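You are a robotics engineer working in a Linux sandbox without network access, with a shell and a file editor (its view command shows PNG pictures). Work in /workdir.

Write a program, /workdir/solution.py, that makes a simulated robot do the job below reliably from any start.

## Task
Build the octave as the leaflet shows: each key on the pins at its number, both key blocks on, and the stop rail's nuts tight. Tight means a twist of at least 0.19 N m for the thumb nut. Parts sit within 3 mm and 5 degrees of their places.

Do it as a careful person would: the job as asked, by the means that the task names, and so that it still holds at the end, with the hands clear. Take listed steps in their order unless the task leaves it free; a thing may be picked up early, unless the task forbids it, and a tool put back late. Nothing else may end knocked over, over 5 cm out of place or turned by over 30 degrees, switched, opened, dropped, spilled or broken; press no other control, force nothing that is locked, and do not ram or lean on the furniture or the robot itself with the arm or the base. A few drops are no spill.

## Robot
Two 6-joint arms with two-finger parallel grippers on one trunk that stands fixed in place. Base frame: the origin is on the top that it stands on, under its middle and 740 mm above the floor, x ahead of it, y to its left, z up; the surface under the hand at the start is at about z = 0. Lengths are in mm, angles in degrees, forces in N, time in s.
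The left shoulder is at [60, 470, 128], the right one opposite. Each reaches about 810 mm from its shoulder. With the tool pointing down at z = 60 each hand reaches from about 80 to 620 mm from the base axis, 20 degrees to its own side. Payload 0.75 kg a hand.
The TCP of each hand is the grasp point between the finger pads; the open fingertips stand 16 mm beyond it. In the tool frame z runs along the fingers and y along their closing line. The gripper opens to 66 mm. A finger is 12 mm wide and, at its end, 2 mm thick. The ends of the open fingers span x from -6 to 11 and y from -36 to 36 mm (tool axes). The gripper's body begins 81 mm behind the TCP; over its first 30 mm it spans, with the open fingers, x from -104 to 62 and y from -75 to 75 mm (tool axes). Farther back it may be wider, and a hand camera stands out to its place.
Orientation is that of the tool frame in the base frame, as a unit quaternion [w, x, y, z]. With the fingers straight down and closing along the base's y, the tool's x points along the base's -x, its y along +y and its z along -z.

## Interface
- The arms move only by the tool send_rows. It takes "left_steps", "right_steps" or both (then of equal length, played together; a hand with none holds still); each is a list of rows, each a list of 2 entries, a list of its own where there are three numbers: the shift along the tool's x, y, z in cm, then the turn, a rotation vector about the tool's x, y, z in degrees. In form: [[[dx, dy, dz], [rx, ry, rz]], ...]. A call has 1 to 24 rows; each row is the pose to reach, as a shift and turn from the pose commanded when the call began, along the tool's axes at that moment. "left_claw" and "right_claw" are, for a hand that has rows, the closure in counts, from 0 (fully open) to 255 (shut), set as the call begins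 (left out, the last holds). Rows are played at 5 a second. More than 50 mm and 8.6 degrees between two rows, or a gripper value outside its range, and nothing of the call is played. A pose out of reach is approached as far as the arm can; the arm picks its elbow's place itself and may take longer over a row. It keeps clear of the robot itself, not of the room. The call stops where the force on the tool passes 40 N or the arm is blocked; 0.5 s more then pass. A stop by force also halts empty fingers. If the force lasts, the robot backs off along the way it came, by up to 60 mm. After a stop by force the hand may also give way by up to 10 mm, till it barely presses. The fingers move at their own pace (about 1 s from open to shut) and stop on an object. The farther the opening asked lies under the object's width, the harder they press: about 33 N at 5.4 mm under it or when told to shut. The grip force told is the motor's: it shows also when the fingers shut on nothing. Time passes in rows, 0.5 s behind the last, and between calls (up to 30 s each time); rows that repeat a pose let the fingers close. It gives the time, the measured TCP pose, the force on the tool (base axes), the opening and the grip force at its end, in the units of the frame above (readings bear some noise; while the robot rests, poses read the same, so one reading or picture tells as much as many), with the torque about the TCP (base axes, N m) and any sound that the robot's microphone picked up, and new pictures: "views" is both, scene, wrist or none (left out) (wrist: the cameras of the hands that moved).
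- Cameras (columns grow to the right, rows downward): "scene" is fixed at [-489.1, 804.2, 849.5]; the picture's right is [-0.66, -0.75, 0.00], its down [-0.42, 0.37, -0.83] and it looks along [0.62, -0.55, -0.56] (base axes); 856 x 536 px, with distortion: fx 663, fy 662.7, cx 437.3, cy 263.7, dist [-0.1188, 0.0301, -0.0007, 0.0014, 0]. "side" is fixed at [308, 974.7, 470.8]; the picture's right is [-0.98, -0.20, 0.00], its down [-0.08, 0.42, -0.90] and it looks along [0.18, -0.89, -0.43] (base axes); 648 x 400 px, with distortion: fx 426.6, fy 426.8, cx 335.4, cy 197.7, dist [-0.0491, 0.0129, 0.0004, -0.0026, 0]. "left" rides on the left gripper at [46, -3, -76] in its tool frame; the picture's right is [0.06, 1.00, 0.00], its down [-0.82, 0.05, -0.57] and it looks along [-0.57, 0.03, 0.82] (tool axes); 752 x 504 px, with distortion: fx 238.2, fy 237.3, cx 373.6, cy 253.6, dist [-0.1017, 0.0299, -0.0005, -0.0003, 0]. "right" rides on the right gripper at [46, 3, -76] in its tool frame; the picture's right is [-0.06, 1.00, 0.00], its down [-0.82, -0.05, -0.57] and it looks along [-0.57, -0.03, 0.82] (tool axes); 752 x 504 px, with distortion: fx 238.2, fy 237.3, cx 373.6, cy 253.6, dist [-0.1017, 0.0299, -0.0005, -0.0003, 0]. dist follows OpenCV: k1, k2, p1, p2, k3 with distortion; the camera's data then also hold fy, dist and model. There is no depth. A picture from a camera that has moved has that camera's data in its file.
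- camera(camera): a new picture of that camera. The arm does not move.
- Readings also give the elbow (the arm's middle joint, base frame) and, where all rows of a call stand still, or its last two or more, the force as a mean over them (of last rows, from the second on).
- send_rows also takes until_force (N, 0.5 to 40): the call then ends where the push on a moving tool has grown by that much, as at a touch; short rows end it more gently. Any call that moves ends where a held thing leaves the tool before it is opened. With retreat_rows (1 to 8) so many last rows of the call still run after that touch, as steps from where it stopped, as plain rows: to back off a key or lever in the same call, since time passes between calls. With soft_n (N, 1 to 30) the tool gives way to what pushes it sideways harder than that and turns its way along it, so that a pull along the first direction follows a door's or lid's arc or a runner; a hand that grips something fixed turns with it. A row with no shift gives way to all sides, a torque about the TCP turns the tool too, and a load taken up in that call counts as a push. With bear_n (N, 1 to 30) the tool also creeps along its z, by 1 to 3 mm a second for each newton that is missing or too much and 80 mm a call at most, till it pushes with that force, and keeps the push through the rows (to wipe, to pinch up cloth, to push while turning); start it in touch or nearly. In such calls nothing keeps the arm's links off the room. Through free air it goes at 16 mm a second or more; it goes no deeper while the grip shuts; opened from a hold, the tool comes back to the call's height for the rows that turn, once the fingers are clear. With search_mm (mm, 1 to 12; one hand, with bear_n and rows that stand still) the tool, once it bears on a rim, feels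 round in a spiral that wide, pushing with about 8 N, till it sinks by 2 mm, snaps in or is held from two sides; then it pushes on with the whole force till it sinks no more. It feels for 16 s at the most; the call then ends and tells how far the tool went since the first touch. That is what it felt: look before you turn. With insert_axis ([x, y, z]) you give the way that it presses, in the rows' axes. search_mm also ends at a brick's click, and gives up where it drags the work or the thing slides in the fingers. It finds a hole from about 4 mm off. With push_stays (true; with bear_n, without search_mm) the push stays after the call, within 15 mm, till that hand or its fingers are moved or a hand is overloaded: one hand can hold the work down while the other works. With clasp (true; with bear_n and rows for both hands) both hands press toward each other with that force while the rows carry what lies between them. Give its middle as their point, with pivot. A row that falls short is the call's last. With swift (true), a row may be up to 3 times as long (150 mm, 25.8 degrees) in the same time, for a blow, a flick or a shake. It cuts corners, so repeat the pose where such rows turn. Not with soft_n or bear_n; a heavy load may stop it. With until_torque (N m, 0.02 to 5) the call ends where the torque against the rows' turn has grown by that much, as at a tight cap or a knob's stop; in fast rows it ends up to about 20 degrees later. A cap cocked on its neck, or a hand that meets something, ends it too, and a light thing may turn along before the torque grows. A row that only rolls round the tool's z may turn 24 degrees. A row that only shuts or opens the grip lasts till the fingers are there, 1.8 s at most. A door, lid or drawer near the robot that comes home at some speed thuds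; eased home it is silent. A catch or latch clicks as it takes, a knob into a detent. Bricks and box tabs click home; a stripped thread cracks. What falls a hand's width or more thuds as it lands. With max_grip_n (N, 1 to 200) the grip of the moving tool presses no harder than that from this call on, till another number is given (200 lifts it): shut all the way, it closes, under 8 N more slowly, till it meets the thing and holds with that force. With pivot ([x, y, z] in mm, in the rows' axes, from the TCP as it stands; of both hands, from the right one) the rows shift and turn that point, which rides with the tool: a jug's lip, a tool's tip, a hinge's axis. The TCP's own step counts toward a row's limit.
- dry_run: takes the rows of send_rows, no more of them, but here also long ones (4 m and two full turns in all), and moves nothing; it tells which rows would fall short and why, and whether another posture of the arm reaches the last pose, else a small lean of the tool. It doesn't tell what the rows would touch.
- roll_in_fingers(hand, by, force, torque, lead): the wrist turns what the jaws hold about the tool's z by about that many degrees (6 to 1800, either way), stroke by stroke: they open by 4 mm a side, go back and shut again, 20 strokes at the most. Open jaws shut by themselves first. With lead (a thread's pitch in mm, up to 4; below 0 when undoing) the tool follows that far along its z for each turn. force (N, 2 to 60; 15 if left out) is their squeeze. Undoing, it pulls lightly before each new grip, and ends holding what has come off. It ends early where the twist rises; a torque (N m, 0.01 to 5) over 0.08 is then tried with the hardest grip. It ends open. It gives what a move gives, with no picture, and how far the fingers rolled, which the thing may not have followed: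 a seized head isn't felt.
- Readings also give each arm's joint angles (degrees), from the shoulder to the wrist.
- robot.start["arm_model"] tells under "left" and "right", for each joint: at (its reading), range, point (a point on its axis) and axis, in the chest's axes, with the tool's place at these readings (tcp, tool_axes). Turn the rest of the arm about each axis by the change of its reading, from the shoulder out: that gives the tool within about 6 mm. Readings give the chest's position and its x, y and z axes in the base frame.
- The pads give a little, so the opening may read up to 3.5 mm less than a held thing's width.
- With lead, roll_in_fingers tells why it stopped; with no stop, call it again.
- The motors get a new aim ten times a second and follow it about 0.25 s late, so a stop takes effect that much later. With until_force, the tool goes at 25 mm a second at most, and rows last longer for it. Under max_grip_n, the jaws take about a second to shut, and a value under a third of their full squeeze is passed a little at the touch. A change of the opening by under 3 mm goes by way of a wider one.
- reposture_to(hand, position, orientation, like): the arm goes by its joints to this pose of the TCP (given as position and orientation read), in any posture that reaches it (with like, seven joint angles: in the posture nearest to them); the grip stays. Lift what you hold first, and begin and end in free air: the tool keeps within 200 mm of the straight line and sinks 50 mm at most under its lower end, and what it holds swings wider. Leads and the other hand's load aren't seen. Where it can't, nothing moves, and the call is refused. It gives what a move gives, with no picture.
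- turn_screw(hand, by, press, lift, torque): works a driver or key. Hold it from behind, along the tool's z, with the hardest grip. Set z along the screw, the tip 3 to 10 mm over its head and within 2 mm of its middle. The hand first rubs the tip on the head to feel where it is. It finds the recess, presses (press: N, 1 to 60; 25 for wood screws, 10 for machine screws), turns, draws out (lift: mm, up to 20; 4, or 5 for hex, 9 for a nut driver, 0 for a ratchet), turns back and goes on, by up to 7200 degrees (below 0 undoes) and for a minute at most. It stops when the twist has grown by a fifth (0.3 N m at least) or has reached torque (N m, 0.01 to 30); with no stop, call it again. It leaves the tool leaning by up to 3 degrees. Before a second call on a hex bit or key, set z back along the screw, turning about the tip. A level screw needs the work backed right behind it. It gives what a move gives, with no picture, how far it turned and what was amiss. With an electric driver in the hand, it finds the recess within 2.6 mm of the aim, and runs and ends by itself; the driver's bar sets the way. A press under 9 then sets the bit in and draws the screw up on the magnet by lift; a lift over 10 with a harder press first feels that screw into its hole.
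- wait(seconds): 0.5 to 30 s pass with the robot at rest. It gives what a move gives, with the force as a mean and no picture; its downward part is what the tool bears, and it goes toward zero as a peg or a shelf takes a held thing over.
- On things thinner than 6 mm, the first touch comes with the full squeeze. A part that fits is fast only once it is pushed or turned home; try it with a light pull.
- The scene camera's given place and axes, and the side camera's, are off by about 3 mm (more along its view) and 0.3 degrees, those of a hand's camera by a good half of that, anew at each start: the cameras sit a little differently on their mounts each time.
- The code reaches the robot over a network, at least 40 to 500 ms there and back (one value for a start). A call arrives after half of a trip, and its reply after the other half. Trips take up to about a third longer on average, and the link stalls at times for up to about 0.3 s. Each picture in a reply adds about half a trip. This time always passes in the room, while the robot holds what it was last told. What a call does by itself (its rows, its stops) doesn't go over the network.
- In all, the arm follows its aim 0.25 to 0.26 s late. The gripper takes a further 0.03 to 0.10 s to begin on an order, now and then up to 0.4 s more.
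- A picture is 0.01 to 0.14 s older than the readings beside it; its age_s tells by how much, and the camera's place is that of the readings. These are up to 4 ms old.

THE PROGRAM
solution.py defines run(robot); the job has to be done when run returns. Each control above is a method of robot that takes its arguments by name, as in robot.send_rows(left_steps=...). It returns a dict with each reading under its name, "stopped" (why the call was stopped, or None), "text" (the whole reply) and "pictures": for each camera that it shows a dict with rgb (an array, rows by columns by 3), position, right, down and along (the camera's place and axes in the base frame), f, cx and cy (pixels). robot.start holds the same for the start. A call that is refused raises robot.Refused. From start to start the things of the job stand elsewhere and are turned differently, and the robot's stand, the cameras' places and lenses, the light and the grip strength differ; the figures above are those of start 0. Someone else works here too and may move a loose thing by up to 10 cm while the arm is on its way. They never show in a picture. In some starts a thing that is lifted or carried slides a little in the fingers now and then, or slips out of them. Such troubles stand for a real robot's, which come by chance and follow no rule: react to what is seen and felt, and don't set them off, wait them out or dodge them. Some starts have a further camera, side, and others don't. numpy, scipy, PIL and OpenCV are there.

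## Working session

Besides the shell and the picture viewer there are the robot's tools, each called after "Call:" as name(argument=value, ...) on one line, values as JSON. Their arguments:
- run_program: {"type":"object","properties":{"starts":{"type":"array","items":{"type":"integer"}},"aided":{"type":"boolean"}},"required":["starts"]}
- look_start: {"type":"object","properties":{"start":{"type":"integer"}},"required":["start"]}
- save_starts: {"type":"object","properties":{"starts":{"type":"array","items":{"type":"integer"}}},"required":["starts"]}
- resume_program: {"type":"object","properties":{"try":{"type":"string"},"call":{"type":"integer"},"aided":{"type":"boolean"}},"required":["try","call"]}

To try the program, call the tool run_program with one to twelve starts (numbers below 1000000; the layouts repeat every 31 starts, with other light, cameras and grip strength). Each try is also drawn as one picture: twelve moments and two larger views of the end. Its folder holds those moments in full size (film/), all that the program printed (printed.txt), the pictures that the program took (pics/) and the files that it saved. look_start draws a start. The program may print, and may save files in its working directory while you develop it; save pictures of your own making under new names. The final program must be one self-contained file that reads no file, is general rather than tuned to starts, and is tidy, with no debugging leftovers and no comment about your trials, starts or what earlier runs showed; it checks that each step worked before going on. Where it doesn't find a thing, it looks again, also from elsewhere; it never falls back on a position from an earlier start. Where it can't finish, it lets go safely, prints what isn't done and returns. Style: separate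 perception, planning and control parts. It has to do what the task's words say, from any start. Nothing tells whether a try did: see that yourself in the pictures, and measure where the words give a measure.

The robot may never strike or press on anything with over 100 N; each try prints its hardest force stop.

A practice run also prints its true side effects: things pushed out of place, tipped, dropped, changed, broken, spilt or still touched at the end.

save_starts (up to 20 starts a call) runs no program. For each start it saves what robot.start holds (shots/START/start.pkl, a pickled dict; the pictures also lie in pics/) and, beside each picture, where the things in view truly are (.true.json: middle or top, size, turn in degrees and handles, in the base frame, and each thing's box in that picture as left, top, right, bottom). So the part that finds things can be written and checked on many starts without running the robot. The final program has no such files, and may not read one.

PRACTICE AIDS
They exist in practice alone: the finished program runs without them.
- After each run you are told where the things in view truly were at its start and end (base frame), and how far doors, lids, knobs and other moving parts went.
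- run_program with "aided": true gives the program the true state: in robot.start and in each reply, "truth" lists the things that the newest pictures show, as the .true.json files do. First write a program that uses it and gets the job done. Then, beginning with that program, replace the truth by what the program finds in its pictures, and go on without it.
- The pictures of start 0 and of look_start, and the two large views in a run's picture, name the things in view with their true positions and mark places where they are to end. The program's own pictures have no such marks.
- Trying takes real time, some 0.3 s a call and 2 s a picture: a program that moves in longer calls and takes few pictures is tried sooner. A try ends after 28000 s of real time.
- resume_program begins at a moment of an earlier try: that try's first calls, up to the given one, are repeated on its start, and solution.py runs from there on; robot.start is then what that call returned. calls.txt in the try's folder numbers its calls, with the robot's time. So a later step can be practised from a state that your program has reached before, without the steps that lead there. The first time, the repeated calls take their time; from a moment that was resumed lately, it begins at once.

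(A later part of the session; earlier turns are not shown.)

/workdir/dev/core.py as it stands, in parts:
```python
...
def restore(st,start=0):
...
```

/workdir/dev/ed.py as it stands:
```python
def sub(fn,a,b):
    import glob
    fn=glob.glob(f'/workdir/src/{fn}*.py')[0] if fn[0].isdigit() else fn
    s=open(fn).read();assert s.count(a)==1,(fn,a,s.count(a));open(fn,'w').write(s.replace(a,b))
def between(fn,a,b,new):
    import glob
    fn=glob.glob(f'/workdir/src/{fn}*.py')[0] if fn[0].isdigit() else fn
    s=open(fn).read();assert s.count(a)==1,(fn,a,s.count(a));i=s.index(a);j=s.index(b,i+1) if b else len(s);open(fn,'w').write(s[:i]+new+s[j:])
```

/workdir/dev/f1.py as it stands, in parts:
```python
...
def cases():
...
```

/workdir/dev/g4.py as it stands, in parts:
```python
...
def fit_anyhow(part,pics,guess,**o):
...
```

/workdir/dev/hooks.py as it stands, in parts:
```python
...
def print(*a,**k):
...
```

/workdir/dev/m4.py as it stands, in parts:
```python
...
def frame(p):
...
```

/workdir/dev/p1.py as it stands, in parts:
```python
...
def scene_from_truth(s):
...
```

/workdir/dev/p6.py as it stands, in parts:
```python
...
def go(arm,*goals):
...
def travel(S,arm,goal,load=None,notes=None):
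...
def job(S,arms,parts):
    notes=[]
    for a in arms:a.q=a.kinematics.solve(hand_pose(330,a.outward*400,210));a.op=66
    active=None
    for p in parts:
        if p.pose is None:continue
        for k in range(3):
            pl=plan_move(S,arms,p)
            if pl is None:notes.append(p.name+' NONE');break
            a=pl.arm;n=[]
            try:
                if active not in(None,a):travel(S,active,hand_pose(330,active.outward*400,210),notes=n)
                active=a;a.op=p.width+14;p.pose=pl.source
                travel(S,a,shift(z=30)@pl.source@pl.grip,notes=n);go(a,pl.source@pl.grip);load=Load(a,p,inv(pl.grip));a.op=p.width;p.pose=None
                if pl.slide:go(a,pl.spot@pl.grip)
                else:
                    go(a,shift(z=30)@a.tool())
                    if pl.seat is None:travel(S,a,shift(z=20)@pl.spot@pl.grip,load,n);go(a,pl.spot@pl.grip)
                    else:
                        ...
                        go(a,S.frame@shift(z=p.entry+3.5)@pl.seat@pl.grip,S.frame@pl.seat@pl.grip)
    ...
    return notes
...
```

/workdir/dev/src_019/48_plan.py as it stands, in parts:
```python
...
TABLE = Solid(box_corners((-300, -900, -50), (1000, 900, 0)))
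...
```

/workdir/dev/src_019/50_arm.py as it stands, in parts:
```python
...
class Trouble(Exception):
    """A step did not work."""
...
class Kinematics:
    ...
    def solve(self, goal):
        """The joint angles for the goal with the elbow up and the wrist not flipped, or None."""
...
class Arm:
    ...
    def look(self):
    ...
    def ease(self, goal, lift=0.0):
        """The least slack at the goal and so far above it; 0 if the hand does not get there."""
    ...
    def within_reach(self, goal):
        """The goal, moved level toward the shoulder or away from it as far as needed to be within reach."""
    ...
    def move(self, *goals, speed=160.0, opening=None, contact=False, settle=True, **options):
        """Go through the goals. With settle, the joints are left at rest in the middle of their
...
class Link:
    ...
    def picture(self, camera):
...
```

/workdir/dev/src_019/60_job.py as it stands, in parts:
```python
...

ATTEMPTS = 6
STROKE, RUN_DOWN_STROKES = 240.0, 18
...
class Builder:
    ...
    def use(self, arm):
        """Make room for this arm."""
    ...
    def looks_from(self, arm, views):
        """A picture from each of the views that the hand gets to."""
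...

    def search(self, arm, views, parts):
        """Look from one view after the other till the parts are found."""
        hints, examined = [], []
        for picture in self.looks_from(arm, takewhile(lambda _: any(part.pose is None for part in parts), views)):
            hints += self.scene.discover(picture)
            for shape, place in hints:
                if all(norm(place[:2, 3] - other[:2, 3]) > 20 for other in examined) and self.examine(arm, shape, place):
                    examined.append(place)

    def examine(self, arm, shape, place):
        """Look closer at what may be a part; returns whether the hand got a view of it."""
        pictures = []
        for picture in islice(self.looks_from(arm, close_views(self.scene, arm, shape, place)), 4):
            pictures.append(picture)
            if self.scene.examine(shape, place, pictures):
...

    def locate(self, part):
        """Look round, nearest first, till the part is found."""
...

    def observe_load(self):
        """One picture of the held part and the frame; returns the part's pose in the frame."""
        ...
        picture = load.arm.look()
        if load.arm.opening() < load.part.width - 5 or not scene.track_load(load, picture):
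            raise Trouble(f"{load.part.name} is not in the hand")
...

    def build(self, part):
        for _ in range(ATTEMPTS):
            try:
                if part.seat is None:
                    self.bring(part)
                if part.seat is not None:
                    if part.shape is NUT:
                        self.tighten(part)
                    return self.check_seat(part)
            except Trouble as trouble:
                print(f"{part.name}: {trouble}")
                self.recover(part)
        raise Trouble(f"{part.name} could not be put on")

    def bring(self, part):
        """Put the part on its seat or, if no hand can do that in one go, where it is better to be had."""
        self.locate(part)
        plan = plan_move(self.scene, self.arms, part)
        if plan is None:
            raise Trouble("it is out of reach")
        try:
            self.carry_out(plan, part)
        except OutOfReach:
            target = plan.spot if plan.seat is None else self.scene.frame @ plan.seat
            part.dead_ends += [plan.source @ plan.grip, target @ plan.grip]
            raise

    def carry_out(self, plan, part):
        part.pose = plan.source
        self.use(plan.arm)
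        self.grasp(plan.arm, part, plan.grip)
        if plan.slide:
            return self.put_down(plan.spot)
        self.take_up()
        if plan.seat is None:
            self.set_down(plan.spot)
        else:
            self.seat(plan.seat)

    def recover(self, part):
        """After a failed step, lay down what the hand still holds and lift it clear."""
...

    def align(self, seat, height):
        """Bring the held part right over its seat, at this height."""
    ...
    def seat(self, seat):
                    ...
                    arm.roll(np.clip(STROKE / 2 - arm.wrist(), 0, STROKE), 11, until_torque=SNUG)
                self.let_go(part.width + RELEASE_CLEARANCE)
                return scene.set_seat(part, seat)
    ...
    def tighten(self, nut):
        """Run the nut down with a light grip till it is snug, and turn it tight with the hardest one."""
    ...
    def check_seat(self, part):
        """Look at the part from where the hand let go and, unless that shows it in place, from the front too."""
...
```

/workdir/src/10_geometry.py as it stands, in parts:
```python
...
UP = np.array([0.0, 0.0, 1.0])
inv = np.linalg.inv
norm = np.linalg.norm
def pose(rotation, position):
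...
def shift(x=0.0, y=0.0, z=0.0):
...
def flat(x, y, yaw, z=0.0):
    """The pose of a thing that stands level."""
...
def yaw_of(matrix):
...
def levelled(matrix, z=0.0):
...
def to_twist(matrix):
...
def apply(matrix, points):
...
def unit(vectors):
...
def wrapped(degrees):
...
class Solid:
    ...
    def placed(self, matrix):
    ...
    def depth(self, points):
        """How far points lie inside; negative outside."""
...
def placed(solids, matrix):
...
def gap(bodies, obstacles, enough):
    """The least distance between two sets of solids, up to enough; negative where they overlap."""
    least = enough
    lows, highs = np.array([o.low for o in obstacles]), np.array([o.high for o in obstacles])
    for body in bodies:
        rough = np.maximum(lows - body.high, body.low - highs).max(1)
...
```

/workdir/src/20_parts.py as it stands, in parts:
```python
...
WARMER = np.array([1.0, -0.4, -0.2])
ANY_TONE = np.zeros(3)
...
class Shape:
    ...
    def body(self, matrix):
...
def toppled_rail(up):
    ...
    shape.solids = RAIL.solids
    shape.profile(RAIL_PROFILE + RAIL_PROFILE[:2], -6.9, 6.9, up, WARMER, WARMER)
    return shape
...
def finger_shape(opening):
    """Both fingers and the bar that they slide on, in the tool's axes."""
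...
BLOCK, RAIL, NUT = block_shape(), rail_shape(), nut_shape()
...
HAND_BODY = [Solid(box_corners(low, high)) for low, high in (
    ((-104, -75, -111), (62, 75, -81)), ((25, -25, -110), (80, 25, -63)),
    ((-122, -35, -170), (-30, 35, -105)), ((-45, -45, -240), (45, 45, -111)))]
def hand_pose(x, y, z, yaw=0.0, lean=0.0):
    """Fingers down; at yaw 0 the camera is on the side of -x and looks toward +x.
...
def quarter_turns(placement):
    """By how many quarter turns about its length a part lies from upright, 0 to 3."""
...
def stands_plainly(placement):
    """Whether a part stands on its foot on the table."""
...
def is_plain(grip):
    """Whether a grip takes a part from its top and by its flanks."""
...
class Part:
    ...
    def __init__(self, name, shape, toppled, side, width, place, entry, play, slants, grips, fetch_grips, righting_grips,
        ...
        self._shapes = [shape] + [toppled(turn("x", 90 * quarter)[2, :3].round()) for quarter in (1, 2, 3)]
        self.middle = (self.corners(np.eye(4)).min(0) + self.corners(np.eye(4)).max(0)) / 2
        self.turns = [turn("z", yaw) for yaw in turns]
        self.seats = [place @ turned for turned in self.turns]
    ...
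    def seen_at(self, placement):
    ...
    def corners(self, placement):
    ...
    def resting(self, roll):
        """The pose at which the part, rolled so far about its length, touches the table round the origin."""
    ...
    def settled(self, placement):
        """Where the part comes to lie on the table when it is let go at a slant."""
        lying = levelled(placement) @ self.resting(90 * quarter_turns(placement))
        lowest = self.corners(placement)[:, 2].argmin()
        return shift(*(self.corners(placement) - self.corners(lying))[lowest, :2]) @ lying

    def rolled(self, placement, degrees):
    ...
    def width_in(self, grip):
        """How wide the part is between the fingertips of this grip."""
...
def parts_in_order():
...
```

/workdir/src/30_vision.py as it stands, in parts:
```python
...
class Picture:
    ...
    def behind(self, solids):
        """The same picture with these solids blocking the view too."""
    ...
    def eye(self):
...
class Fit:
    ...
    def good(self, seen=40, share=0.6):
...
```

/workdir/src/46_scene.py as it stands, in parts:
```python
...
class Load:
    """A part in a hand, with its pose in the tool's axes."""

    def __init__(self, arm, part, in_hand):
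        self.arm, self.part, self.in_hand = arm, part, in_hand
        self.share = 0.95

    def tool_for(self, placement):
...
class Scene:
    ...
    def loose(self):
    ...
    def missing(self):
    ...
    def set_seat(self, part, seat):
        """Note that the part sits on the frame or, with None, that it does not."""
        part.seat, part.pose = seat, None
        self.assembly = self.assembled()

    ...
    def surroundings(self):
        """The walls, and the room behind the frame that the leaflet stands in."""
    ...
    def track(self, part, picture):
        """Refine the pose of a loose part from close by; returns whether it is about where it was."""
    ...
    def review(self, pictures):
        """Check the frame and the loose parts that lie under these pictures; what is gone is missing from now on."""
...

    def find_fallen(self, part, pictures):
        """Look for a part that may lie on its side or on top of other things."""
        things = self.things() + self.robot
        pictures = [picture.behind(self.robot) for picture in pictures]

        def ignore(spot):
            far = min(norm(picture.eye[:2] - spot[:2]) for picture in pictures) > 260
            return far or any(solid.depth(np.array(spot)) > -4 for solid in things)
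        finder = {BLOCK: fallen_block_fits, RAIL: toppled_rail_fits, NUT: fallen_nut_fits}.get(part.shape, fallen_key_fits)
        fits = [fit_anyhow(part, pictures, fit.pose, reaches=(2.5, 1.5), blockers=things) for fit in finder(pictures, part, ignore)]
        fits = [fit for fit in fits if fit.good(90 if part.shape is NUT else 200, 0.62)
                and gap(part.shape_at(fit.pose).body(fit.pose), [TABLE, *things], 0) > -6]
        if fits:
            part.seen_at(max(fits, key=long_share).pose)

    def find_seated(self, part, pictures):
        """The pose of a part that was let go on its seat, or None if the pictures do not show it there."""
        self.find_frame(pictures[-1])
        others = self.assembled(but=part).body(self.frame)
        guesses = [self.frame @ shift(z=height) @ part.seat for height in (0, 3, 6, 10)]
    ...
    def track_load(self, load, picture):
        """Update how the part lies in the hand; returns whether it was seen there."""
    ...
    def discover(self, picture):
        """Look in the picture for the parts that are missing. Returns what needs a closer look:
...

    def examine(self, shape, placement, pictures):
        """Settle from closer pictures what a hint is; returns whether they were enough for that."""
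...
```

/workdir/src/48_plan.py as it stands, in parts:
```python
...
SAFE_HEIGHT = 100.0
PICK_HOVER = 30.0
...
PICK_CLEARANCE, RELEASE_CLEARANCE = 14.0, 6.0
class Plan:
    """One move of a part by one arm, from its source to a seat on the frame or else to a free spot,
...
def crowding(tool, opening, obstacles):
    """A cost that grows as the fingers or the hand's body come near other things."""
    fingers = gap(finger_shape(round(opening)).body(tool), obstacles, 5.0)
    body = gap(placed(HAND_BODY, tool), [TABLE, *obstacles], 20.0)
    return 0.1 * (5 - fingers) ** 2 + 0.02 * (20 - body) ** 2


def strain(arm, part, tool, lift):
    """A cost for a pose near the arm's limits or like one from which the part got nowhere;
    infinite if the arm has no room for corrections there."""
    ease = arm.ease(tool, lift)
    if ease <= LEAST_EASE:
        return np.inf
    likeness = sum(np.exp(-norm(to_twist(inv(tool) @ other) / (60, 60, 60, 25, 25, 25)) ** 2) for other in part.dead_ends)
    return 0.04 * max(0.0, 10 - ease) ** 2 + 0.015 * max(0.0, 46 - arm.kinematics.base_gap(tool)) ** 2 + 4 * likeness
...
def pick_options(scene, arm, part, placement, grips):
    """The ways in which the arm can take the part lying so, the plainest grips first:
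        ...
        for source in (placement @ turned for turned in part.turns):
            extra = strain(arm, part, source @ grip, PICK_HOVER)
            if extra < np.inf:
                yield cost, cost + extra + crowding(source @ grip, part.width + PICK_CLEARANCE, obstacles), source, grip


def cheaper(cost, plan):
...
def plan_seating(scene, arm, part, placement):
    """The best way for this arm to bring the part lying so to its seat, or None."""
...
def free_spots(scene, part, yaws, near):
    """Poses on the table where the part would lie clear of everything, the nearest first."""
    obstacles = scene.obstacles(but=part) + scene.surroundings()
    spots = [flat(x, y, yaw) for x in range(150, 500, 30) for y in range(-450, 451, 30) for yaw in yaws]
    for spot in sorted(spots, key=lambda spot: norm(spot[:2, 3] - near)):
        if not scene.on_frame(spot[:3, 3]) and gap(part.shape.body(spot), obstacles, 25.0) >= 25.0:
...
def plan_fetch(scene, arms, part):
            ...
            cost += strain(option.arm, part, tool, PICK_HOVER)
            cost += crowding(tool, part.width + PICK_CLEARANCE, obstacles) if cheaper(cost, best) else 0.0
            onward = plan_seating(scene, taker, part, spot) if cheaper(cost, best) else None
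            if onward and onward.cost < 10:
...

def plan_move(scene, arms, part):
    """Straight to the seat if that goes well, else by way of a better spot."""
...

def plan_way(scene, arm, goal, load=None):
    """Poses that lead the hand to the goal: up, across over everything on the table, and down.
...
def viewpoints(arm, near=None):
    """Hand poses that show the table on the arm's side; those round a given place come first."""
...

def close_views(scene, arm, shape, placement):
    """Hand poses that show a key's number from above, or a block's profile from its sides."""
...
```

View /workdir/v/a.png

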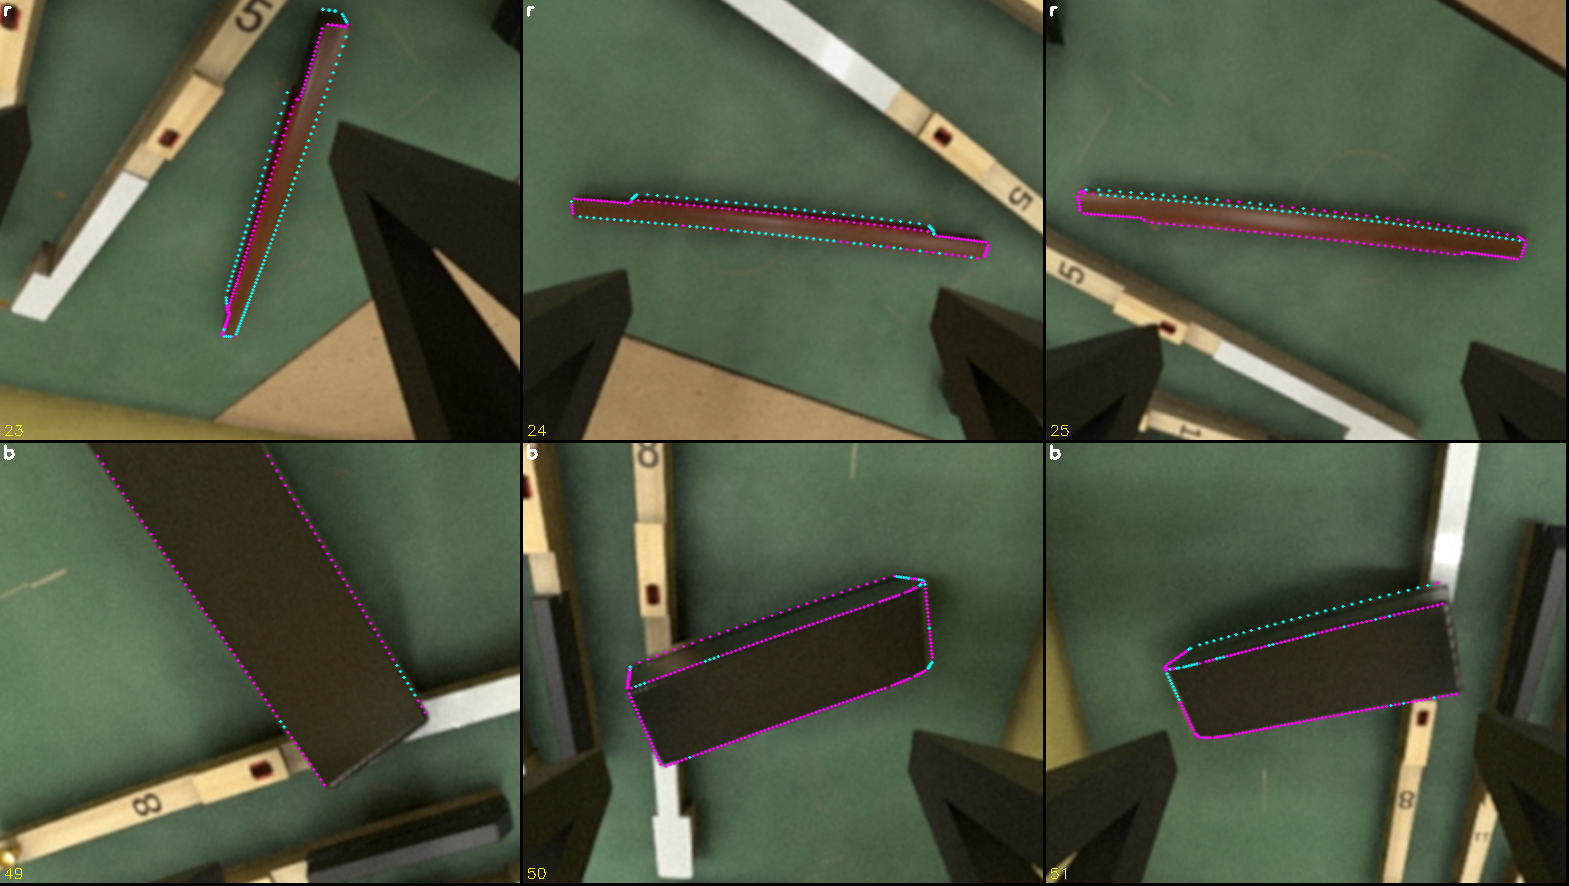

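```bash
cd /workdir && cat > dev/g5.py <<'EOF'
exec(open('/workdir/dev/f1.py').read())
n=0
for st,e,pics in cases():
    if e['part'] not in(12,13):continue
    n+=1
    if n!=8:continue
    S,arms=restore(pics[-1].meta['state']);part=S.parts[e['part']];part.pose=None;part.lost_at=e['where'];S.review(pics)
    m=S.missing();print([p.name for p in m]);old={p:p.pose for p in S.parts}
    for p in pics:S.discover(p)
    print([(p.name,to_twist(p.pose),old[p] is not None and to_twist(old[p])) for p in S.parts if p.pose is not old[p]])
EOF
python3 dev/g5.py
```

```text
['key 2', 'key 6', 'key 8', 'key 9', 'left key block', 'right key block', 'stop rail']
[('key 8', array([ 368.34, -437.72,    0.33,    0.11,    0.01,   -0.82]), False)]
```

```bash
cd /workdir && cat > /tmp/e6.py <<'EOF'
exec(open('dev/ed.py').read())
sub('20','RAIL_PROFILE[:2], -6.9, 6.9, up, WARMER, WARMER)','RAIL_PROFILE[:2], -6.9, 6.9, up, ANY_TONE, ANY_TONE)')
between('46','    def find_fallen','    def find_seated','''    def find_fallen(self, part, pictures):
        """Look for a part that may lie on its side or on top of other things."""
        things = self.things() + self.robot
        pictures = [picture.behind(self.robot) for picture in pictures]

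        def ignore(spot):
            far = min(norm(picture.eye[:2] - spot[:2]) for picture in pictures) > 260
            return far or any(solid.depth(np.array(spot)) > -4 for solid in things)

        def has_room(placement):
            core = apply(placement, np.linspace(-0.8, 0.8, 25)[:, None] * (part.length / 2, 0, 0) + part.middle)
            return part.corners(placement)[:, 2].min() > -6 and all(solid.depth(core).max() < 0 for solid in things)
        finder = {BLOCK: fallen_block_fits, RAIL: toppled_rail_fits, NUT: fallen_nut_fits}.get(part.shape, fallen_key_fits)
        fits = [fit_anyhow(part, pictures, fit.pose, reaches=(2.5, 1.5), blockers=things) for fit in finder(pictures, part, ignore)]
        fits = [fit for fit in fits if fit.good(90 if part.shape is NUT else 200, 0.6) and has_room(fit.pose)]
        if fits:
            part.seen_at(max(fits, key=long_share).pose)

''')
sub('20','''        self.middle = (self.corners(np.eye(4)).min(0) + self.corners(np.eye(4)).max(0)) / 2
''','''        low, high = self.corners(np.eye(4)).min(0), self.corners(np.eye(4)).max(0)
        self.middle, self.length = (low + high) / 2, high[0] - low[0]
''')
EOF
python3 /tmp/e6.py; (python3 dev/g1.py b 8 > /tmp/k.txt 2>&1 &); python3 dev/g1.py r 3 4 6; cat /tmp/k.txt; python3 - <<'EOF'
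exec(open('/workdir/dev/core.py').read())
print([(p.name,p.middle) for p in parts_in_order()])
EOF
```

```text
3 35 stop rail 2 fallen gone [] (261, 1.0, [593.0, 339.0, 6.0], 175, 0) [590.0, 342.0, 6.0] 180 3 7 11s
4 36 stop rail 3 fallen gone [] (602, 0.98, [481.0, 450.0, 8.0], -86, 0) [481.0, 450.0, 7.0] 90 2 11 19s
6 39 stop rail 3 fallen gone [] (543, 0.95, [547.0, 364.0, 8.0], -88, 0) [545.0, 363.0, 7.0] 90 4 9 14s
8 36 right key block 3 fallen gone [] (554, 0.86, [339.0, -501.0, 37.0], -1, 12) [340.0, -501.0, 39.0] 12 0 27 41s
16 44 right key block 3 fallen gone ['key 11'] (694, 0.84, [310.0, -508.0, 24.0], 0, 0) [312.0, -510.0, 24.0] 0 1 15 26s
[('key 1', array([-10.9 ,  -4.71,  17.7 ])), ('key 2', array([14.7,  0. , 18.5])), ('key 3', array([-10.9,  -0. ,  17.7])), ('key 4', array([14.7,  0. , 18.5])), ('key 5', array([-10.9 ,   4.71,  17.7 ])), ('key 6', array([-10.9 ,  -5.05,  17.7 ])), ('key 7', array([14.7,  0. , 18.5])), ('key 8', array([-10.9 ,  -1.69,  17.7 ])), ('key 9', array([14.7,  0. , 18.5])), ('key 10', array([-10.9 ,   1.69,  17.7 ])), ('key 11', array([14.7,  0. , 18.5])), ('key 12', array([-10.9 ,   5.05,  17.7 ])), ('left key block', array([ 0.,  0., 24.])), ('right key block', array([ 0.,  0., 24.])), ('stop rail', array([0., 0., 6.])), ('right thumb nut', array([ 0., -0.,  7.])), ('left thumb nut', array([ 0., -0.,  7.]))]
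```

```bash
cd /workdir && cat > /tmp/e7.py <<'EOF'
exec(open('dev/ed.py').read())
sub('20','''        """Where the part comes to lie on the table when it is let go at a slant."""
        lying = levelled(placement) @ self.resting(90 * quarter_turns(placement))
        lowest = self.corners(placement)[:, 2].argmin()
        return shift(*(self.corners(placement) - self.corners(lying))[lowest, :2]) @ lying
''','''        """Where the part comes to lie when it is let go at a slant on a level surface."""
        lying = levelled(placement) @ self.resting(90 * quarter_turns(placement))
        before, after = self.corners(placement), self.corners(lying)
        lowest = before[:, 2].argmin()
        return shift(*(before - after)[lowest, :2], before[lowest, 2]) @ lying
''')
# planning
sub('48','''    body = gap(placed(HAND_BODY, tool), [TABLE, *obstacles], 20.0)
    return 0.1 * (5 - fingers) ** 2 + 0.02 * (20 - body) ** 2
''','''    body = gap(placed(HAND_BODY, tool), [TABLE, *obstacles], 20.0)
    sunk = min(0.0, *(solid.low[2] for solid in fingers))
    return 0.1 * (5 - gap(fingers, obstacles, 5.0)) ** 2 + 0.02 * (20 - body) ** 2 + sunk ** 2


def hovering(placement, grip):
    """The tool's pose from which it goes straight to this grip on a placed part."""
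    tool = placement @ grip
    way = UP - tool[2, 1] * tool[:3, 1] if is_plain(grip) else -tool[:3, 2]
    return shift(*PICK_HOVER * unit(way)) @ tool
''')
sub('48','''    fingers = gap(finger_shape(round(opening)).body(tool), obstacles, 5.0)
''','''    fingers = finger_shape(round(opening)).body(tool)
''')
sub('48','''            extra = strain(arm, part, source @ grip, PICK_HOVER)
            if extra < np.inf:
                yield cost, cost + extra + crowding(source @ grip, part.width + PICK_CLEARANCE, obstacles), source, grip
''','''            tool = source @ grip
            extra = strain(arm, part, tool, PICK_HOVER) if tool[2, 2] < -0.6 else np.inf
            if extra < np.inf:
                yield cost, cost + extra + crowding(tool, part.width_in(grip) + PICK_CLEARANCE, obstacles), source, grip
''')
sub('48','''    spots = [flat(x, y, yaw) for x in range(150, 500, 30) for y in range(-450, 451, 30) for yaw in yaws]
''','''    spots = [flat(x, y, yaw) for x in range(150, 661, 30) for y in range(-540, 601, 30) for yaw in yaws]
''')
sub('48','''            cost += crowding(tool, part.width + PICK_CLEARANCE, obstacles) if cheaper(cost, best) else 0.0
''','''            cost += crowding(tool, part.width_in(option.grip) + PICK_CLEARANCE, obstacles) if cheaper(cost, best) else 0.0
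''')
between('48','def plan_move','def plan_way','''def turnings(scene, arms, part, placement, quarters):
    """The best ways to take the part lying so and to roll it till it would settle by one of these
    quarter turns from upright. Their spots are round the origin."""
    rolls = [(slant / 30 + 4 * bool(quarter), part.resting(90 * quarter + sign * slant)) for quarter in quarters
             for slant in part.slants[quarter % 2] for sign in ((1, -1) if slant else (1,))]
    plans = []
    for arm in arms:
        for _, cost, source, grip in pick_options(scene, arm, part, placement, part.righting_grips):
            cost += (np.degrees(np.arcsin((source @ grip)[2, 1])) / 12) ** 2
            plans += [Plan(cost + extra + crowding(held @ grip, part.width_in(grip) + RELEASE_CLEARANCE, [FAR_AWAY]),
                           arm, source, grip, spot=held) for extra, held in rolls if (held @ grip)[2, 2] < -0.45]
    return sorted(plans, key=lambda plan: plan.cost)


def onward_cost(scene, arms, part, placement):
    """A cost for what remains to be done with a part that has been laid down so."""
    if quarter_turns(placement):
        return min((plan.cost for plan in turnings(scene, arms, part, placement, (0,))), default=np.inf)
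    plans = (plan_seating(scene, arm, part, placement) for arm in arms)
    return 0.0 if any(plan and plan.cost < 10 for plan in plans) else 2.0


def plan_righting(scene, arms, part):
    """The best way to set a toppled part on its foot or, as a step toward that, on its flank; or None."""
    options = turnings(scene, arms, part, part.pose, (0, 1, 3))[:16]
    obstacles = scene.obstacles(but=part) + scene.surroundings()
    yaws = yaw_of(part.pose) + np.array([0, 25, -25, 90, -90, 180])
    best = None
    for spot in islice(free_spots(scene, part, yaws, part.pose[:2, 3]), 0, 900):
        far = norm(spot[:2, 3] - part.pose[:2, 3]) / 80 + abs(wrapped(yaw_of(spot) - yaws[0])) / 90
        for option in takewhile(lambda option: cheaper(option.cost + far + 0.5, best), options):
            held, opening = spot @ option.spot, part.width_in(option.grip) + RELEASE_CLEARANCE
            cost = option.cost + far + strain(option.arm, part, held @ option.grip, PICK_HOVER)
            if cheaper(cost + 0.5, best):
                cost += crowding(held @ option.grip, opening, obstacles) - crowding(held @ option.grip, opening, [FAR_AWAY])
            if cheaper(cost + 0.5, best):
                cost += onward_cost(scene, arms, part, part.settled(held))
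                if cheaper(cost, best):
                    best = Plan(cost, option.arm, option.source, option.grip, spot=held)
    return best


def plan_move(scene, arms, part):
    """Straight to the seat if that goes well, else by way of a better spot."""
    if quarter_turns(part.pose):
        return plan_righting(scene, arms, part)
    plans = [plan_seating(scene, arm, part, part.pose) for arm in arms]
    best = min(filter(None, plans), key=lambda plan: plan.cost + 2 * (plan.arm.side != part.side), default=None)
    for planner in (plan_fetch, plan_slide) if stands_plainly(part.pose) else (plan_fetch,):
        if best is None or best.cost >= 10:
            plan = planner(scene, arms, part)
            best = plan if plan and cheaper(plan.cost + 3, best) else best
    return best


''')
sub('10','''    lows, highs = np.array([o.low for o in obstacles]), np.array([o.high for o in obstacles])
''','''    lows, highs = np.reshape([o.low for o in obstacles], (-1, 3)), np.reshape([o.high for o in obstacles], (-1, 3))
''')
s=open('src/48_plan.py').read().replace('[FAR_AWAY]','[]');open('src/48_plan.py','w').write(s)
sub('48','''def close_views(''','''def overviews(arm, part):
    """Hand poses that look from above across a part where it was lost, and along the way that it had come."""
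    end, start = (apply(placement, part.middle)[:2] for placement in (part.lost_at, part.last_seen))
    places = [end + aside * levelled(part.lost_at)[:2, 1] for aside in (-70, 0, 70)]
    for back in (70, 140, 210):
        place = end + back * unit(start - end)
        if back < norm(start - end) + 50 and all(norm(place - other) > 40 for other in places):
            places.append(place)
    rows = [[hand_pose(*place, 200, yaw_of(part.lost_at) + yaw) @ shift(20) for place in places] for yaw in (90, -90)]
    return max(rows, key=lambda views: sum(arm.ease(view) for view in views))


def close_views(''')
# scene
sub('46','''    """A part in a hand, with its pose in the tool's axes."""

    def __init__(self, arm, part, in_hand):
        self.arm, self.part, self.in_hand = arm, part, in_hand
        self.share = 0.95
''','''    """A part in a hand: the grip that was planned, and the part's pose in the tool's axes."""

    def __init__(self, arm, part, grip, in_hand):
        self.arm, self.part, self.grip, self.in_hand = arm, part, grip, in_hand
        self.width = part.width_in(grip)
        self.share = 0.95

    def is_held(self):
        return self.arm.opening() > self.width - 5
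''')
sub('46','''        part.seat, part.pose = seat, None
''','''        part.seen_at(self.frame @ (part.seat if seat is None else seat))
        part.seat, part.pose = seat, None
''')
# job
between('60','    def search(self','    def examine(self','''    def search(self, arm, views, parts):
        """Look from one view after the other till the parts are found."""
        self.study(arm, self.looks_from(arm, takewhile(lambda _: any(part.pose is None for part in parts), views)))

    def study(self, arm, pictures):
        """Find the missing parts that stand on the table in these pictures, looking closer where needed."""
        hints, examined = [], []
        for picture in pictures:
            hints += self.scene.discover(picture)
            for shape, place in hints:
                if all(norm(place[:2, 3] - other[:2, 3]) > 20 for other in examined) and self.examine(arm, shape, place):
                    examined.append(place)

''')
between('60','    def locate(self','    def observe_load','''    def look_over(self, arm, part):
        """See what has become of a part that was lost, and of the things round it."""
        scene = self.scene
        pictures = list(self.looks_from(arm, overviews(arm, part)))
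        known = [other for other in scene.loose() if other.pose is not None]
        scene.review(pictures)
        self.study(arm, takewhile(lambda _: any(other.pose is None for other in (part, *known)), pictures))
        for other in (part, *known):
            if other.pose is None and pictures:
                scene.find_fallen(other, pictures)

    def locate(self, part):
        """Look where the part was lost, and then all round, nearest first, till it is found."""
        on_left = part.side == "left" if part.lost_at is None else part.lost_at[1, 3] > self.scene.frame[1, 3]
        for arm in (self.arms if on_left else self.arms[::-1]) * 2:
            if part.pose is None and part.lost_at is not None:
                self.look_over(arm, part)
            self.search(arm, viewpoints(arm, part.lost_at), [part])
        if part.pose is None:
            raise Trouble(f"{part.name} was not found")

''')
sub('60','if load.arm.opening() < load.part.width - 5 or not scene.track_load(load, picture):','if not (load.is_held() and scene.track_load(load, picture)):')
between('60','    def build(self','    def align(self','''    def build(self, part):
        for _ in range(ATTEMPTS):
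            if part.seat is None:
                self.locate(part)
            try:
                if part.seat is None:
                    self.bring(part)
                if part.seat is not None:
                    if part.shape is NUT:
                        self.tighten(part)
                    return self.check_seat(part)
            except Trouble as trouble:
                print(f"{part.name}: {trouble}")
                self.recover(part)
        raise Trouble(f"{part.name} could not be put on")

    def bring(self, part):
        """Put the part on its seat or, if no hand can do that in one go, where it is better to be had."""
        plan = plan_move(self.scene, self.arms, part)
        if plan is None:
            part.pose = None
            raise Trouble("it is out of reach")
        try:
            self.carry_out(plan, part)
        except OutOfReach:
            target = plan.spot if plan.seat is None else self.scene.frame @ plan.seat
            part.dead_ends += [plan.source @ plan.grip, target @ plan.grip]
            raise

    def carry_out(self, plan, part):
        part.pose = plan.source
        self.use(plan.arm)
        self.grasp(plan.arm, part, plan.grip)
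        if plan.slide:
            return self.put_down(plan.spot)
        self.take_up()
        if plan.seat is not None:
            return self.seat(plan.seat)
        self.set_down(plan.spot)
        if part.number and quarter_turns(plan.source) and not quarter_turns(plan.spot):
            part.pose = None  # only now can its number be read

    def recover(self, part):
        """After a failed step, get the hand empty and clear."""
        for _ in range(3):
            try:
                return self.free_hand(part) if self.active else None
            except Trouble as trouble:
                print(f"{part.name}: {trouble}")

    def free_hand(self, part):
        arm, load = self.active, self.load
        if load and load.is_held():
            self.lift(arm, 50)
            return self.set_down(part.last_seen)
        if load:
            self.load, part.lost_at = None, arm.tool() @ load.in_hand
            for seat in part.seats:
                error = to_twist(inv(self.scene.frame @ seat) @ part.lost_at)
                if norm(error[:2]) < 4 and error[2] < part.entry + 5 and abs(error[5]) < 15:
                    self.scene.set_seat(part, seat)
        arm.grip(max(arm.opening(), part.width) + RELEASE_CLEARANCE)
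        self.lift(arm, 50)

    def lift(self, arm, height):
        tool = arm.tool()
        arm.move(arm.within_reach(shift(z=height / 2) @ tool), arm.within_reach(shift(z=height) @ tool), speed=100)

    def grasp(self, arm, part, grip):
        width = part.width_in(grip)
        self.travel(arm, hovering(part.pose, grip), opening=width + PICK_CLEARANCE)
        for _ in range(3):
            before = part.pose
            if not self.scene.track(part, arm.look()):
                part.pose = None
                raise Trouble("it is not where it was seen")
            if part.pose[:3, 2] @ before[:3, 2] < 0:
                raise Trouble("it lies the other way up")
            if norm(apply(part.pose, grip[:3, 3]) - apply(before, grip[:3, 3])) < 4:
                break
            arm.move(hovering(part.pose, grip))
        placement, part.pose = part.pose, None
        arm.move(placement @ grip, speed=60)
        if abs(arm.grip(0) - width) > 4.5:
            raise Trouble("the fingers did not close on it")
        self.load = Load(arm, part, grip, inv(arm.tool()) @ placement)
        self.load.in_hand[1, 3] = inv(grip)[1, 3]

    def check_load(self):
        """Whether the part is still in the hand; in a plain grip, a picture also tells how it has slid."""
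        load = self.load
        return load.is_held() and (not is_plain(load.grip) or self.scene.track_load(load, load.arm.look()))

    def take_up(self):
        arm = self.load.arm
        arm.move(shift(z=PICK_HOVER) @ arm.tool(), speed=80)
        if not self.check_load():
            raise Trouble("it is not in the hand")

    def set_down(self, spot):
        load = self.load
        self.travel(load.arm, load.tool_for(shift(z=20) @ spot))
        if not (self.check_load() or load.is_held()):
            raise Trouble("it is not in the hand")
        self.put_down(spot)

    def put_down(self, spot):
        """Bring the held part straight to a spot, and leave it there."""
        load = self.load
        load.arm.move(load.tool_for(shift(z=0.5) @ spot), speed=40, contact=True)
        self.let_go(PICK_CLEARANCE if stands_plainly(spot) else RELEASE_CLEARANCE)
        load.part.seen_at(load.part.settled(spot))
        load.arm.move(hovering(load.arm.tool() @ inv(load.grip), load.grip), speed=80)

    def let_go(self, clearance):
        self.load.arm.grip(self.load.width + clearance)
        self.load = None

''')
sub('60','self.let_go(part.width + RELEASE_CLEARANCE)','self.let_go(RELEASE_CLEARANCE)')
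sub('60','ATTEMPTS = 6','ATTEMPTS = 12')
sub('48','''    for spot in sorted(spots, key=lambda spot: norm(spot[:2, 3] - near)):''','''    for spot in sorted(spots, key=lambda spot: norm(spot[:2, 3] - near)):''')
sub('dev/p6.py','load=Load(a,p,inv(pl.grip))','load=Load(a,p,pl.grip,inv(pl.grip))')
EOF
python3 /tmp/e7.py && ./build.sh && python3 dev/names.py
cat > dev/p7.py <<'EOF'
from p1 import *
from p6 import go,travel
import sys
def rollof(T):return np.degrees(np.arctan2(T[2,1],T[2,2]))
def play(S,arms,p,out):
    for a in arms:a.q=a.kinematics.solve(hand_pose(330,a.outward*400,210));a.op=66
    for k in range(5):
        t=time.time();pl=plan_move(S,arms,p)
        if pl is None:out.append('NONE');return False
        a=pl.arm;n=[];T=pl.source@pl.grip
        d=f"{a.side[0]} c{pl.cost:.1f} w{p.width_in(pl.grip):.0f} pick{np.degrees(np.arccos(-T[2,2])):.0f}"
        if pl.seat is not None:out.append(d+' SEAT');return True
        U=pl.spot@pl.grip
        d+=f" ->{pl.spot[:2,3].round()} roll{rollof(pl.spot):.0f} put{np.degrees(np.arccos(-U[2,2])):.0f} ({time.time()-t:.0f}s)"
        try:
            p.pose=pl.source;a.op=p.width_in(pl.grip)+14;travel(S,a,hovering(pl.source,pl.grip),notes=n);go(a,T);load=Load(a,p,pl.grip,inv(pl.grip));p.pose=None
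            if not pl.slide:go(a,shift(z=30)@T);travel(S,a,shift(z=20)@U,load,n)
            go(a,U,hovering(pl.spot,pl.grip))
        except Trouble as e:n.append(f'TROUBLE {e}')
        out.append(d+''.join(' '+x for x in n));p.seen_at(p.settled(pl.spot))
    return False
if __name__=='__main__':
  kind=sys.argv[1]
  for s in map(int,sys.argv[2:]):
    S,arms=scene_from_truth(s%31);rng=np.random.default_rng(s)
    i=dict(k=rng.integers(12),b=rng.integers(12,14),r=14,n=rng.integers(15,17))[kind];p=S.parts[i]
    if p.pose is None:continue
    for q in S.parts[:i]:S.set_seat(q,q.seats[0])
    src=p.pose;seat=S.frame@p.seats[0];p.pose=None;O=S.obstacles()+S.surroundings()
    quarter=2 if kind=='n' else rng.choice([1,3,1,3,1,3,2])
    for _ in range(300):
        f=rng.uniform(-.2,.7);xy=src[:2,3]*(1-f)+seat[:2,3]*f+rng.normal(0,12,2)
        T=flat(*xy,yaw_of(src)+rng.normal(0,8))@p.resting(90*quarter)
        if gap(p.shape.body(T),O,5)>=0:break
    p.seen_at(T);out=[];ok=play(S,arms,p,out)
    print(s,p.name,'q',quarter,T[:2,3].round(),'gap',round(gap(p.shape.body(T),O,50)),'' if ok else 'FAIL',' | '.join(out),flush=True)
EOF
cd dev; (timeout 400 python3 p7.py k 0 1 2 3 4 5 6 7 8 9 10 11 12 13 14 15 > /tmp/k.txt 2>&1 &); timeout 150 python3 p7.py b 0 1 2 3 4 5; timeout 100 python3 p7.py r 0 1 2 3 4 5;timeout 150 python3 p7.py n 0 1 2 3; cat /tmp/k.txt
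```

```text
undefined set()
unused []
unknown attrs set()
0 right key block q 3 [ 276. -398.] gap 50  r c1.2 w48 pick0 ->[ 281. -385.] roll-31 put59 (1s) | r c0.4 w40 pick0 SEAT
1 right key block q 2 [ 285. -587.] gap 8  r c35.9 w39 pick35 ->[ 308. -524.] roll-130 put58 (3s) | r c1.5 w48 pick0 ->[ 340. -502.] roll-31 put59 (1s) | r c0.4 w40 pick0 SEAT
2 left key block q 1 [202. 306.] gap 50  l c1.2 w48 pick0 ->[198. 297.] roll31 put59 (1s) | l c0.4 w40 pick0 SEAT
3 left key block q 3 [294. 267.] gap 50  l c1.1 w48 pick0 ->[311. 276.] roll-31 put59 (1s) | l c0.4 w40 pick0 SEAT
4 right key block q 3 [ 297. -269.] gap 50  r c2.1 w48 pick0 ->[ 311. -275.] roll-31 put59 (2s) | r c0.4 w40 pick0 SEAT
5 right key block q 3 [ 352. -413.] gap 46  r c1.5 w48 pick0 ->[ 372. -422.] roll-31 put59 (1s) TROUBLE the right hand has no way to [ 381. -420.   63.] | r c0.4 w40 pick0 SEAT
0 stop rail q 3 [602. 555.] gap 50  l c4.2 w12 pick0 ->[599. 536.] roll-38 put52 (1s) | l c2.8 w14 pick28 SEAT
0 key 11 q 3 [ 395. -238.] gap 9  r c6.7 w24 pick0 ->[ 389. -378.] roll-90 put0 (22s) | r c1.6 w40 pick38 ->[ 390. -365.] roll-16 put36 (2s) | r c1.1 w13 pick8 SEAT
1 key 6 q 2 [381. 148.] gap 39  l c8.0 w13 pick0 ->[449. 284.] roll130 put50 (25s) | l c1.4 w40 pick45 ->[450. 302.] roll8 put37 (5s) | l c3.7 w13 pick26 SEAT
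2 key 11 q 1 [ 408. -233.] gap 1  r c2.3 w40 pick38 ->[ 420. -295.] roll16 put36 (3s) | r c1.1 w13 pick8 SEAT
3 key 10 q 3 [ 372. -224.] gap 1  r c13.6 w24 pick0 ->[ 331. -348.] roll-90 put0 (5s) | r c3.2 w40 pick45 ->[ 330. -335.] roll-16 put29 (2s) | r c1.1 w13 pick8 SEAT
4 key 9 q 3 [ 356. -272.] gap 9  r c7.6 w31 pick0 ->[ 182. -318.] roll-90 put0 (27s) | r c2.2 w40 pick38 ->[ 210. -275.] roll-16 put36 (4s) | r c1.1 w13 pick8 SEAT
5 key 9 q 3 [ 394. -310.] gap 6  r c8.0 w24 pick0 ->[ 390. -378.] roll-90 put0 (26s) | r c3.6 w40 pick20 ->[ 450. -365.] roll-16 put54 (14s) | r c1.1 w13 pick8 SEAT
6 key 6 q 1 [339. 283.] gap 50  l c1.9 w40 pick45 ->[329. 275.] roll16 put29 (8s) | l c3.7 w13 pick26 SEAT
7 key 12 q 2 [ 389. -237.] gap 44  r c7.4 w13 pick0 ->[ 388. -343.] roll-130 put50 (18s) | r c1.5 w40 pick45 ->[ 389. -365.] roll-16 put29 (2s) | r c1.1 w13 pick8 SEAT
8 key 9 q 2 [ 390. -385.] gap 24  r c8.5 w13 pick0 ->[ 450. -404.] roll-130 put50 (5s) | r c1.9 w40 pick32 ->[ 450. -395.] roll-16 put42 (2s) | r c1.1 w13 pick8 SEAT
9 key 6 q 1 [398. 262.] gap 13  l c1.8 w40 pick45 ->[390. 275.] roll16 put29 (5s) | l c4.0 w13 pick30 SEAT
10 key 10 q 3 [ 416. -220.] gap 2  r c7.0 w31 pick0 ->[ 420. -378.] roll-90 put0 (7s) | r c1.7 w40 pick32 ->[ 420. -395.] roll-16 put42 (2s) | r c1.2 w13 pick8 SEAT
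11 key 2 q 3 [388. 148.] gap 5  l c5.4 w40 pick26 ->[178. 235.] roll-16 put48 (5s) | l c1.1 w13 pick8 SEAT
12 key 8 q 2 [ 348. -310.] gap 2  r c20.6 w13 pick0 ->[209. 256.] roll-130 put50 (28s) | l c2.5 w40 pick32 ->[210. 265.] roll-16 put42 (4s) | l c1.1 w13 pick8 SEAT
```

```bash
cd /workdir && cat > /tmp/e8.py <<'EOF'
exec(open('dev/ed.py').read())
between('48','def plan_righting','def plan_move','''def plan_righting(scene, arms, part):
    """The best way to set a toppled part on its foot or, as a step toward that, on its flank; or None."""
    options = turnings(scene, arms, part, part.pose, (0, 1, 3))[:12]
    obstacles = scene.obstacles(but=part) + scene.surroundings()
    yaws = yaw_of(part.pose) + np.array([0, 30, -30, 90, -90, 180])
    best, tried = None, []
    for spot in islice(free_spots(scene, part, yaws, part.pose[:2, 3]), 900):
        far = norm(spot[:2, 3] - part.pose[:2, 3]) / 80 + abs(wrapped(yaw_of(spot) - yaws[0])) / 90
        for option in takewhile(lambda option: cheaper(option.cost + far + 1, best), options):
            held, opening = spot @ option.spot, part.width_in(option.grip) + RELEASE_CLEARANCE
            cost = option.cost + far + strain(option.arm, part, held @ option.grip, SAFE_HEIGHT)
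            if cheaper(cost + 1, best):
                cost += crowding(held @ option.grip, opening, obstacles) - crowding(held @ option.grip, opening, [])
            if cheaper(cost + 1, best):
                lying = part.settled(held)
                onward = next((known for other, known in tried if norm(to_twist(inv(other) @ lying)) < 45), None)
                if onward is None:
                    onward = onward_cost(scene, arms, part, lying)
                    tried.append((lying, onward))
                if cheaper(cost + onward, best):
                    best = Plan(cost + onward, option.arm, option.source, option.grip, spot=held)
        if best and len(tried) > 15:
            break
    return best


''')
sub('48','''            extra = strain(arm, part, tool, PICK_HOVER) if tool[2, 2] < -0.6 else np.inf
''','''            extra = strain(arm, part, tool, PICK_HOVER) if tool[2, 2] < -0.6 and abs(tool[2, 1]) < 0.7 else np.inf
''')
sub('48','''            cost += (np.degrees(np.arcsin((source @ grip)[2, 1])) / 12) ** 2
            plans += [Plan(cost + extra + crowding(held @ grip, part.width_in(grip) + RELEASE_CLEARANCE, []),
                           arm, source, grip, spot=held) for extra, held in rolls if (held @ grip)[2, 2] < -0.45]
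''','''            cost += (np.degrees(np.arcsin((source @ grip)[2, 1])) / 12) ** 2
            if id(grip) not in endings:
                opening = part.width_in(grip) + RELEASE_CLEARANCE
                endings[id(grip)] = sorted(((extra + crowding(held @ grip, opening, []), held) for extra, held in rolls
                                            if (held @ grip)[2, 2] < -0.45), key=lambda pair: pair[0])[:2]
            plans += [Plan(cost + extra, arm, source, grip, spot=held) for extra, held in endings[id(grip)]]
''')
sub('48','''    plans = []
    for arm in arms:
        for _, cost, source, grip in pick_options(scene, arm, part, placement, part.righting_grips):''','''    plans, endings = [], {}
    for arm in arms:
        for _, cost, source, grip in pick_options(scene, arm, part, placement, part.righting_grips):''')
EOF
python3 /tmp/e8.py; cd dev; (timeout 250 python3 p7.py r 0 1 2 3 4 5 6 7 > /tmp/k.txt 2>&1 &); timeout 250 python3 p7.py n 0 1 2 3 4 5; cat /tmp/k.txt
```

```text
0 left thumb nut q 2 [ 687. -572.] gap 50  r c69.3 w26 pick42 ->[ 573. -534.] roll100 put38 (8s) | r c6.7 w26 pick30 ->[ 546. -513.] roll95 put25 (8s) | r c2.9 w26 pick36 ->[ 539. -509.] roll-12 put42 (2s) | r c2.2 w26 pick0 ->[284.  44.] roll0 put0 (3s) | l c0.6 w26 pick0 SEAT
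1 left thumb nut q 2 [ 643. -508.] gap 50  r c9.6 w26 pick36 ->[ 566. -444.] roll100 put44 (13s) | r c4.8 w26 pick36 ->[ 569. -449.] roll12 put42 (2s) | r c3.1 w26 pick10 ->[299.  72.] roll0 put10 (4s) | l c0.6 w26 pick0 SEAT
2 right thumb nut q 2 [ 368. -250.] gap 50  r c6.2 w26 pick36 ->[ 359. -293.] roll100 put44 (7s) | r c0.9 w26 pick36 ->[ 360. -299.] roll12 put42 (1s) | r c0.0 w26 pick0 SEAT
3 right thumb nut q 2 [ 369. -323.] gap 50  r c5.7 w26 pick36 ->[ 360. -323.] roll100 put44 (1s) | r c0.9 w26 pick36 ->[ 360. -329.] roll12 put42 (1s) | r c0.0 w26 pick0 SEAT
4 left thumb nut q 2 [ 504. -216.] gap 40  r c21.2 w26 pick42 ->[ 506. -264.] roll100 put38 (8s) | r c6.3 w26 pick30 ->[ 480. -293.] roll90 put30 (7s) | r c2.9 w26 pick36 ->[ 480. -299.] roll12 put42 (3s) | r c2.3 w26 pick10 ->[240. 120.] roll0 put10 (2s) | l c0.0 w26 pick0 SEAT
5 right thumb nut q 2 [ 414. -395.] gap 50  r c5.7 w26 pick36 ->[ 420. -383.] roll100 put44 (3s) | r c0.9 w26 pick36 ->[ 420. -389.] roll12 put42 (2s) | r c0.0 w26 pick0 SEAT
0 stop rail q 3 [602. 555.] gap 50  l c4.2 w12 pick0 ->[599. 536.] roll-38 put52 (1s) | l c2.8 w14 pick28 SEAT
1 stop rail q 2 [423. 588.] gap 50  l c16.4 w14 pick0 ->[415. 600.] roll126 put54 (4s) | l c4.2 w12 pick0 ->[416. 600.] roll38 put52 (1s) | l c2.8 w14 pick28 SEAT
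2 stop rail q 1 [383. 259.] gap 50  l c4.2 w12 pick0 ->[388. 273.] roll38 put52 (1s) | l c3.2 w14 pick20 SEAT
3 stop rail q 3 [407. 220.] gap 25  l c4.7 w12 pick0 ->[393. 212.] roll38 put52 (1s) | l c3.0 w14 pick28 SEAT
4 stop rail q 3 [610. 374.] gap 29  l c4.8 w12 pick0 ->[597. 363.] roll38 put52 (1s) | l c4.7 w14 pick0 SEAT
5 stop rail q 3 [485. 359.] gap 50  l c4.1 w12 pick0 ->[479. 363.] roll-38 put52 (1s) | l c2.8 w14 pick28 SEAT
6 stop rail q 1 [608. 372.] gap 45  l c5.2 w12 pick0 ->[598. 363.] roll-38 put52 (1s) | l c2.8 w14 pick28 SEAT
7 stop rail q 2 [477. 207.] gap 3  l c16.7 w14 pick0 ->[479. 245.] roll-126 put54 (7s) | l c4.2 w12 pick0 ->[479. 244.] roll-38 put52 (1s) | l c2.8 w14 pick28 SEAT
```

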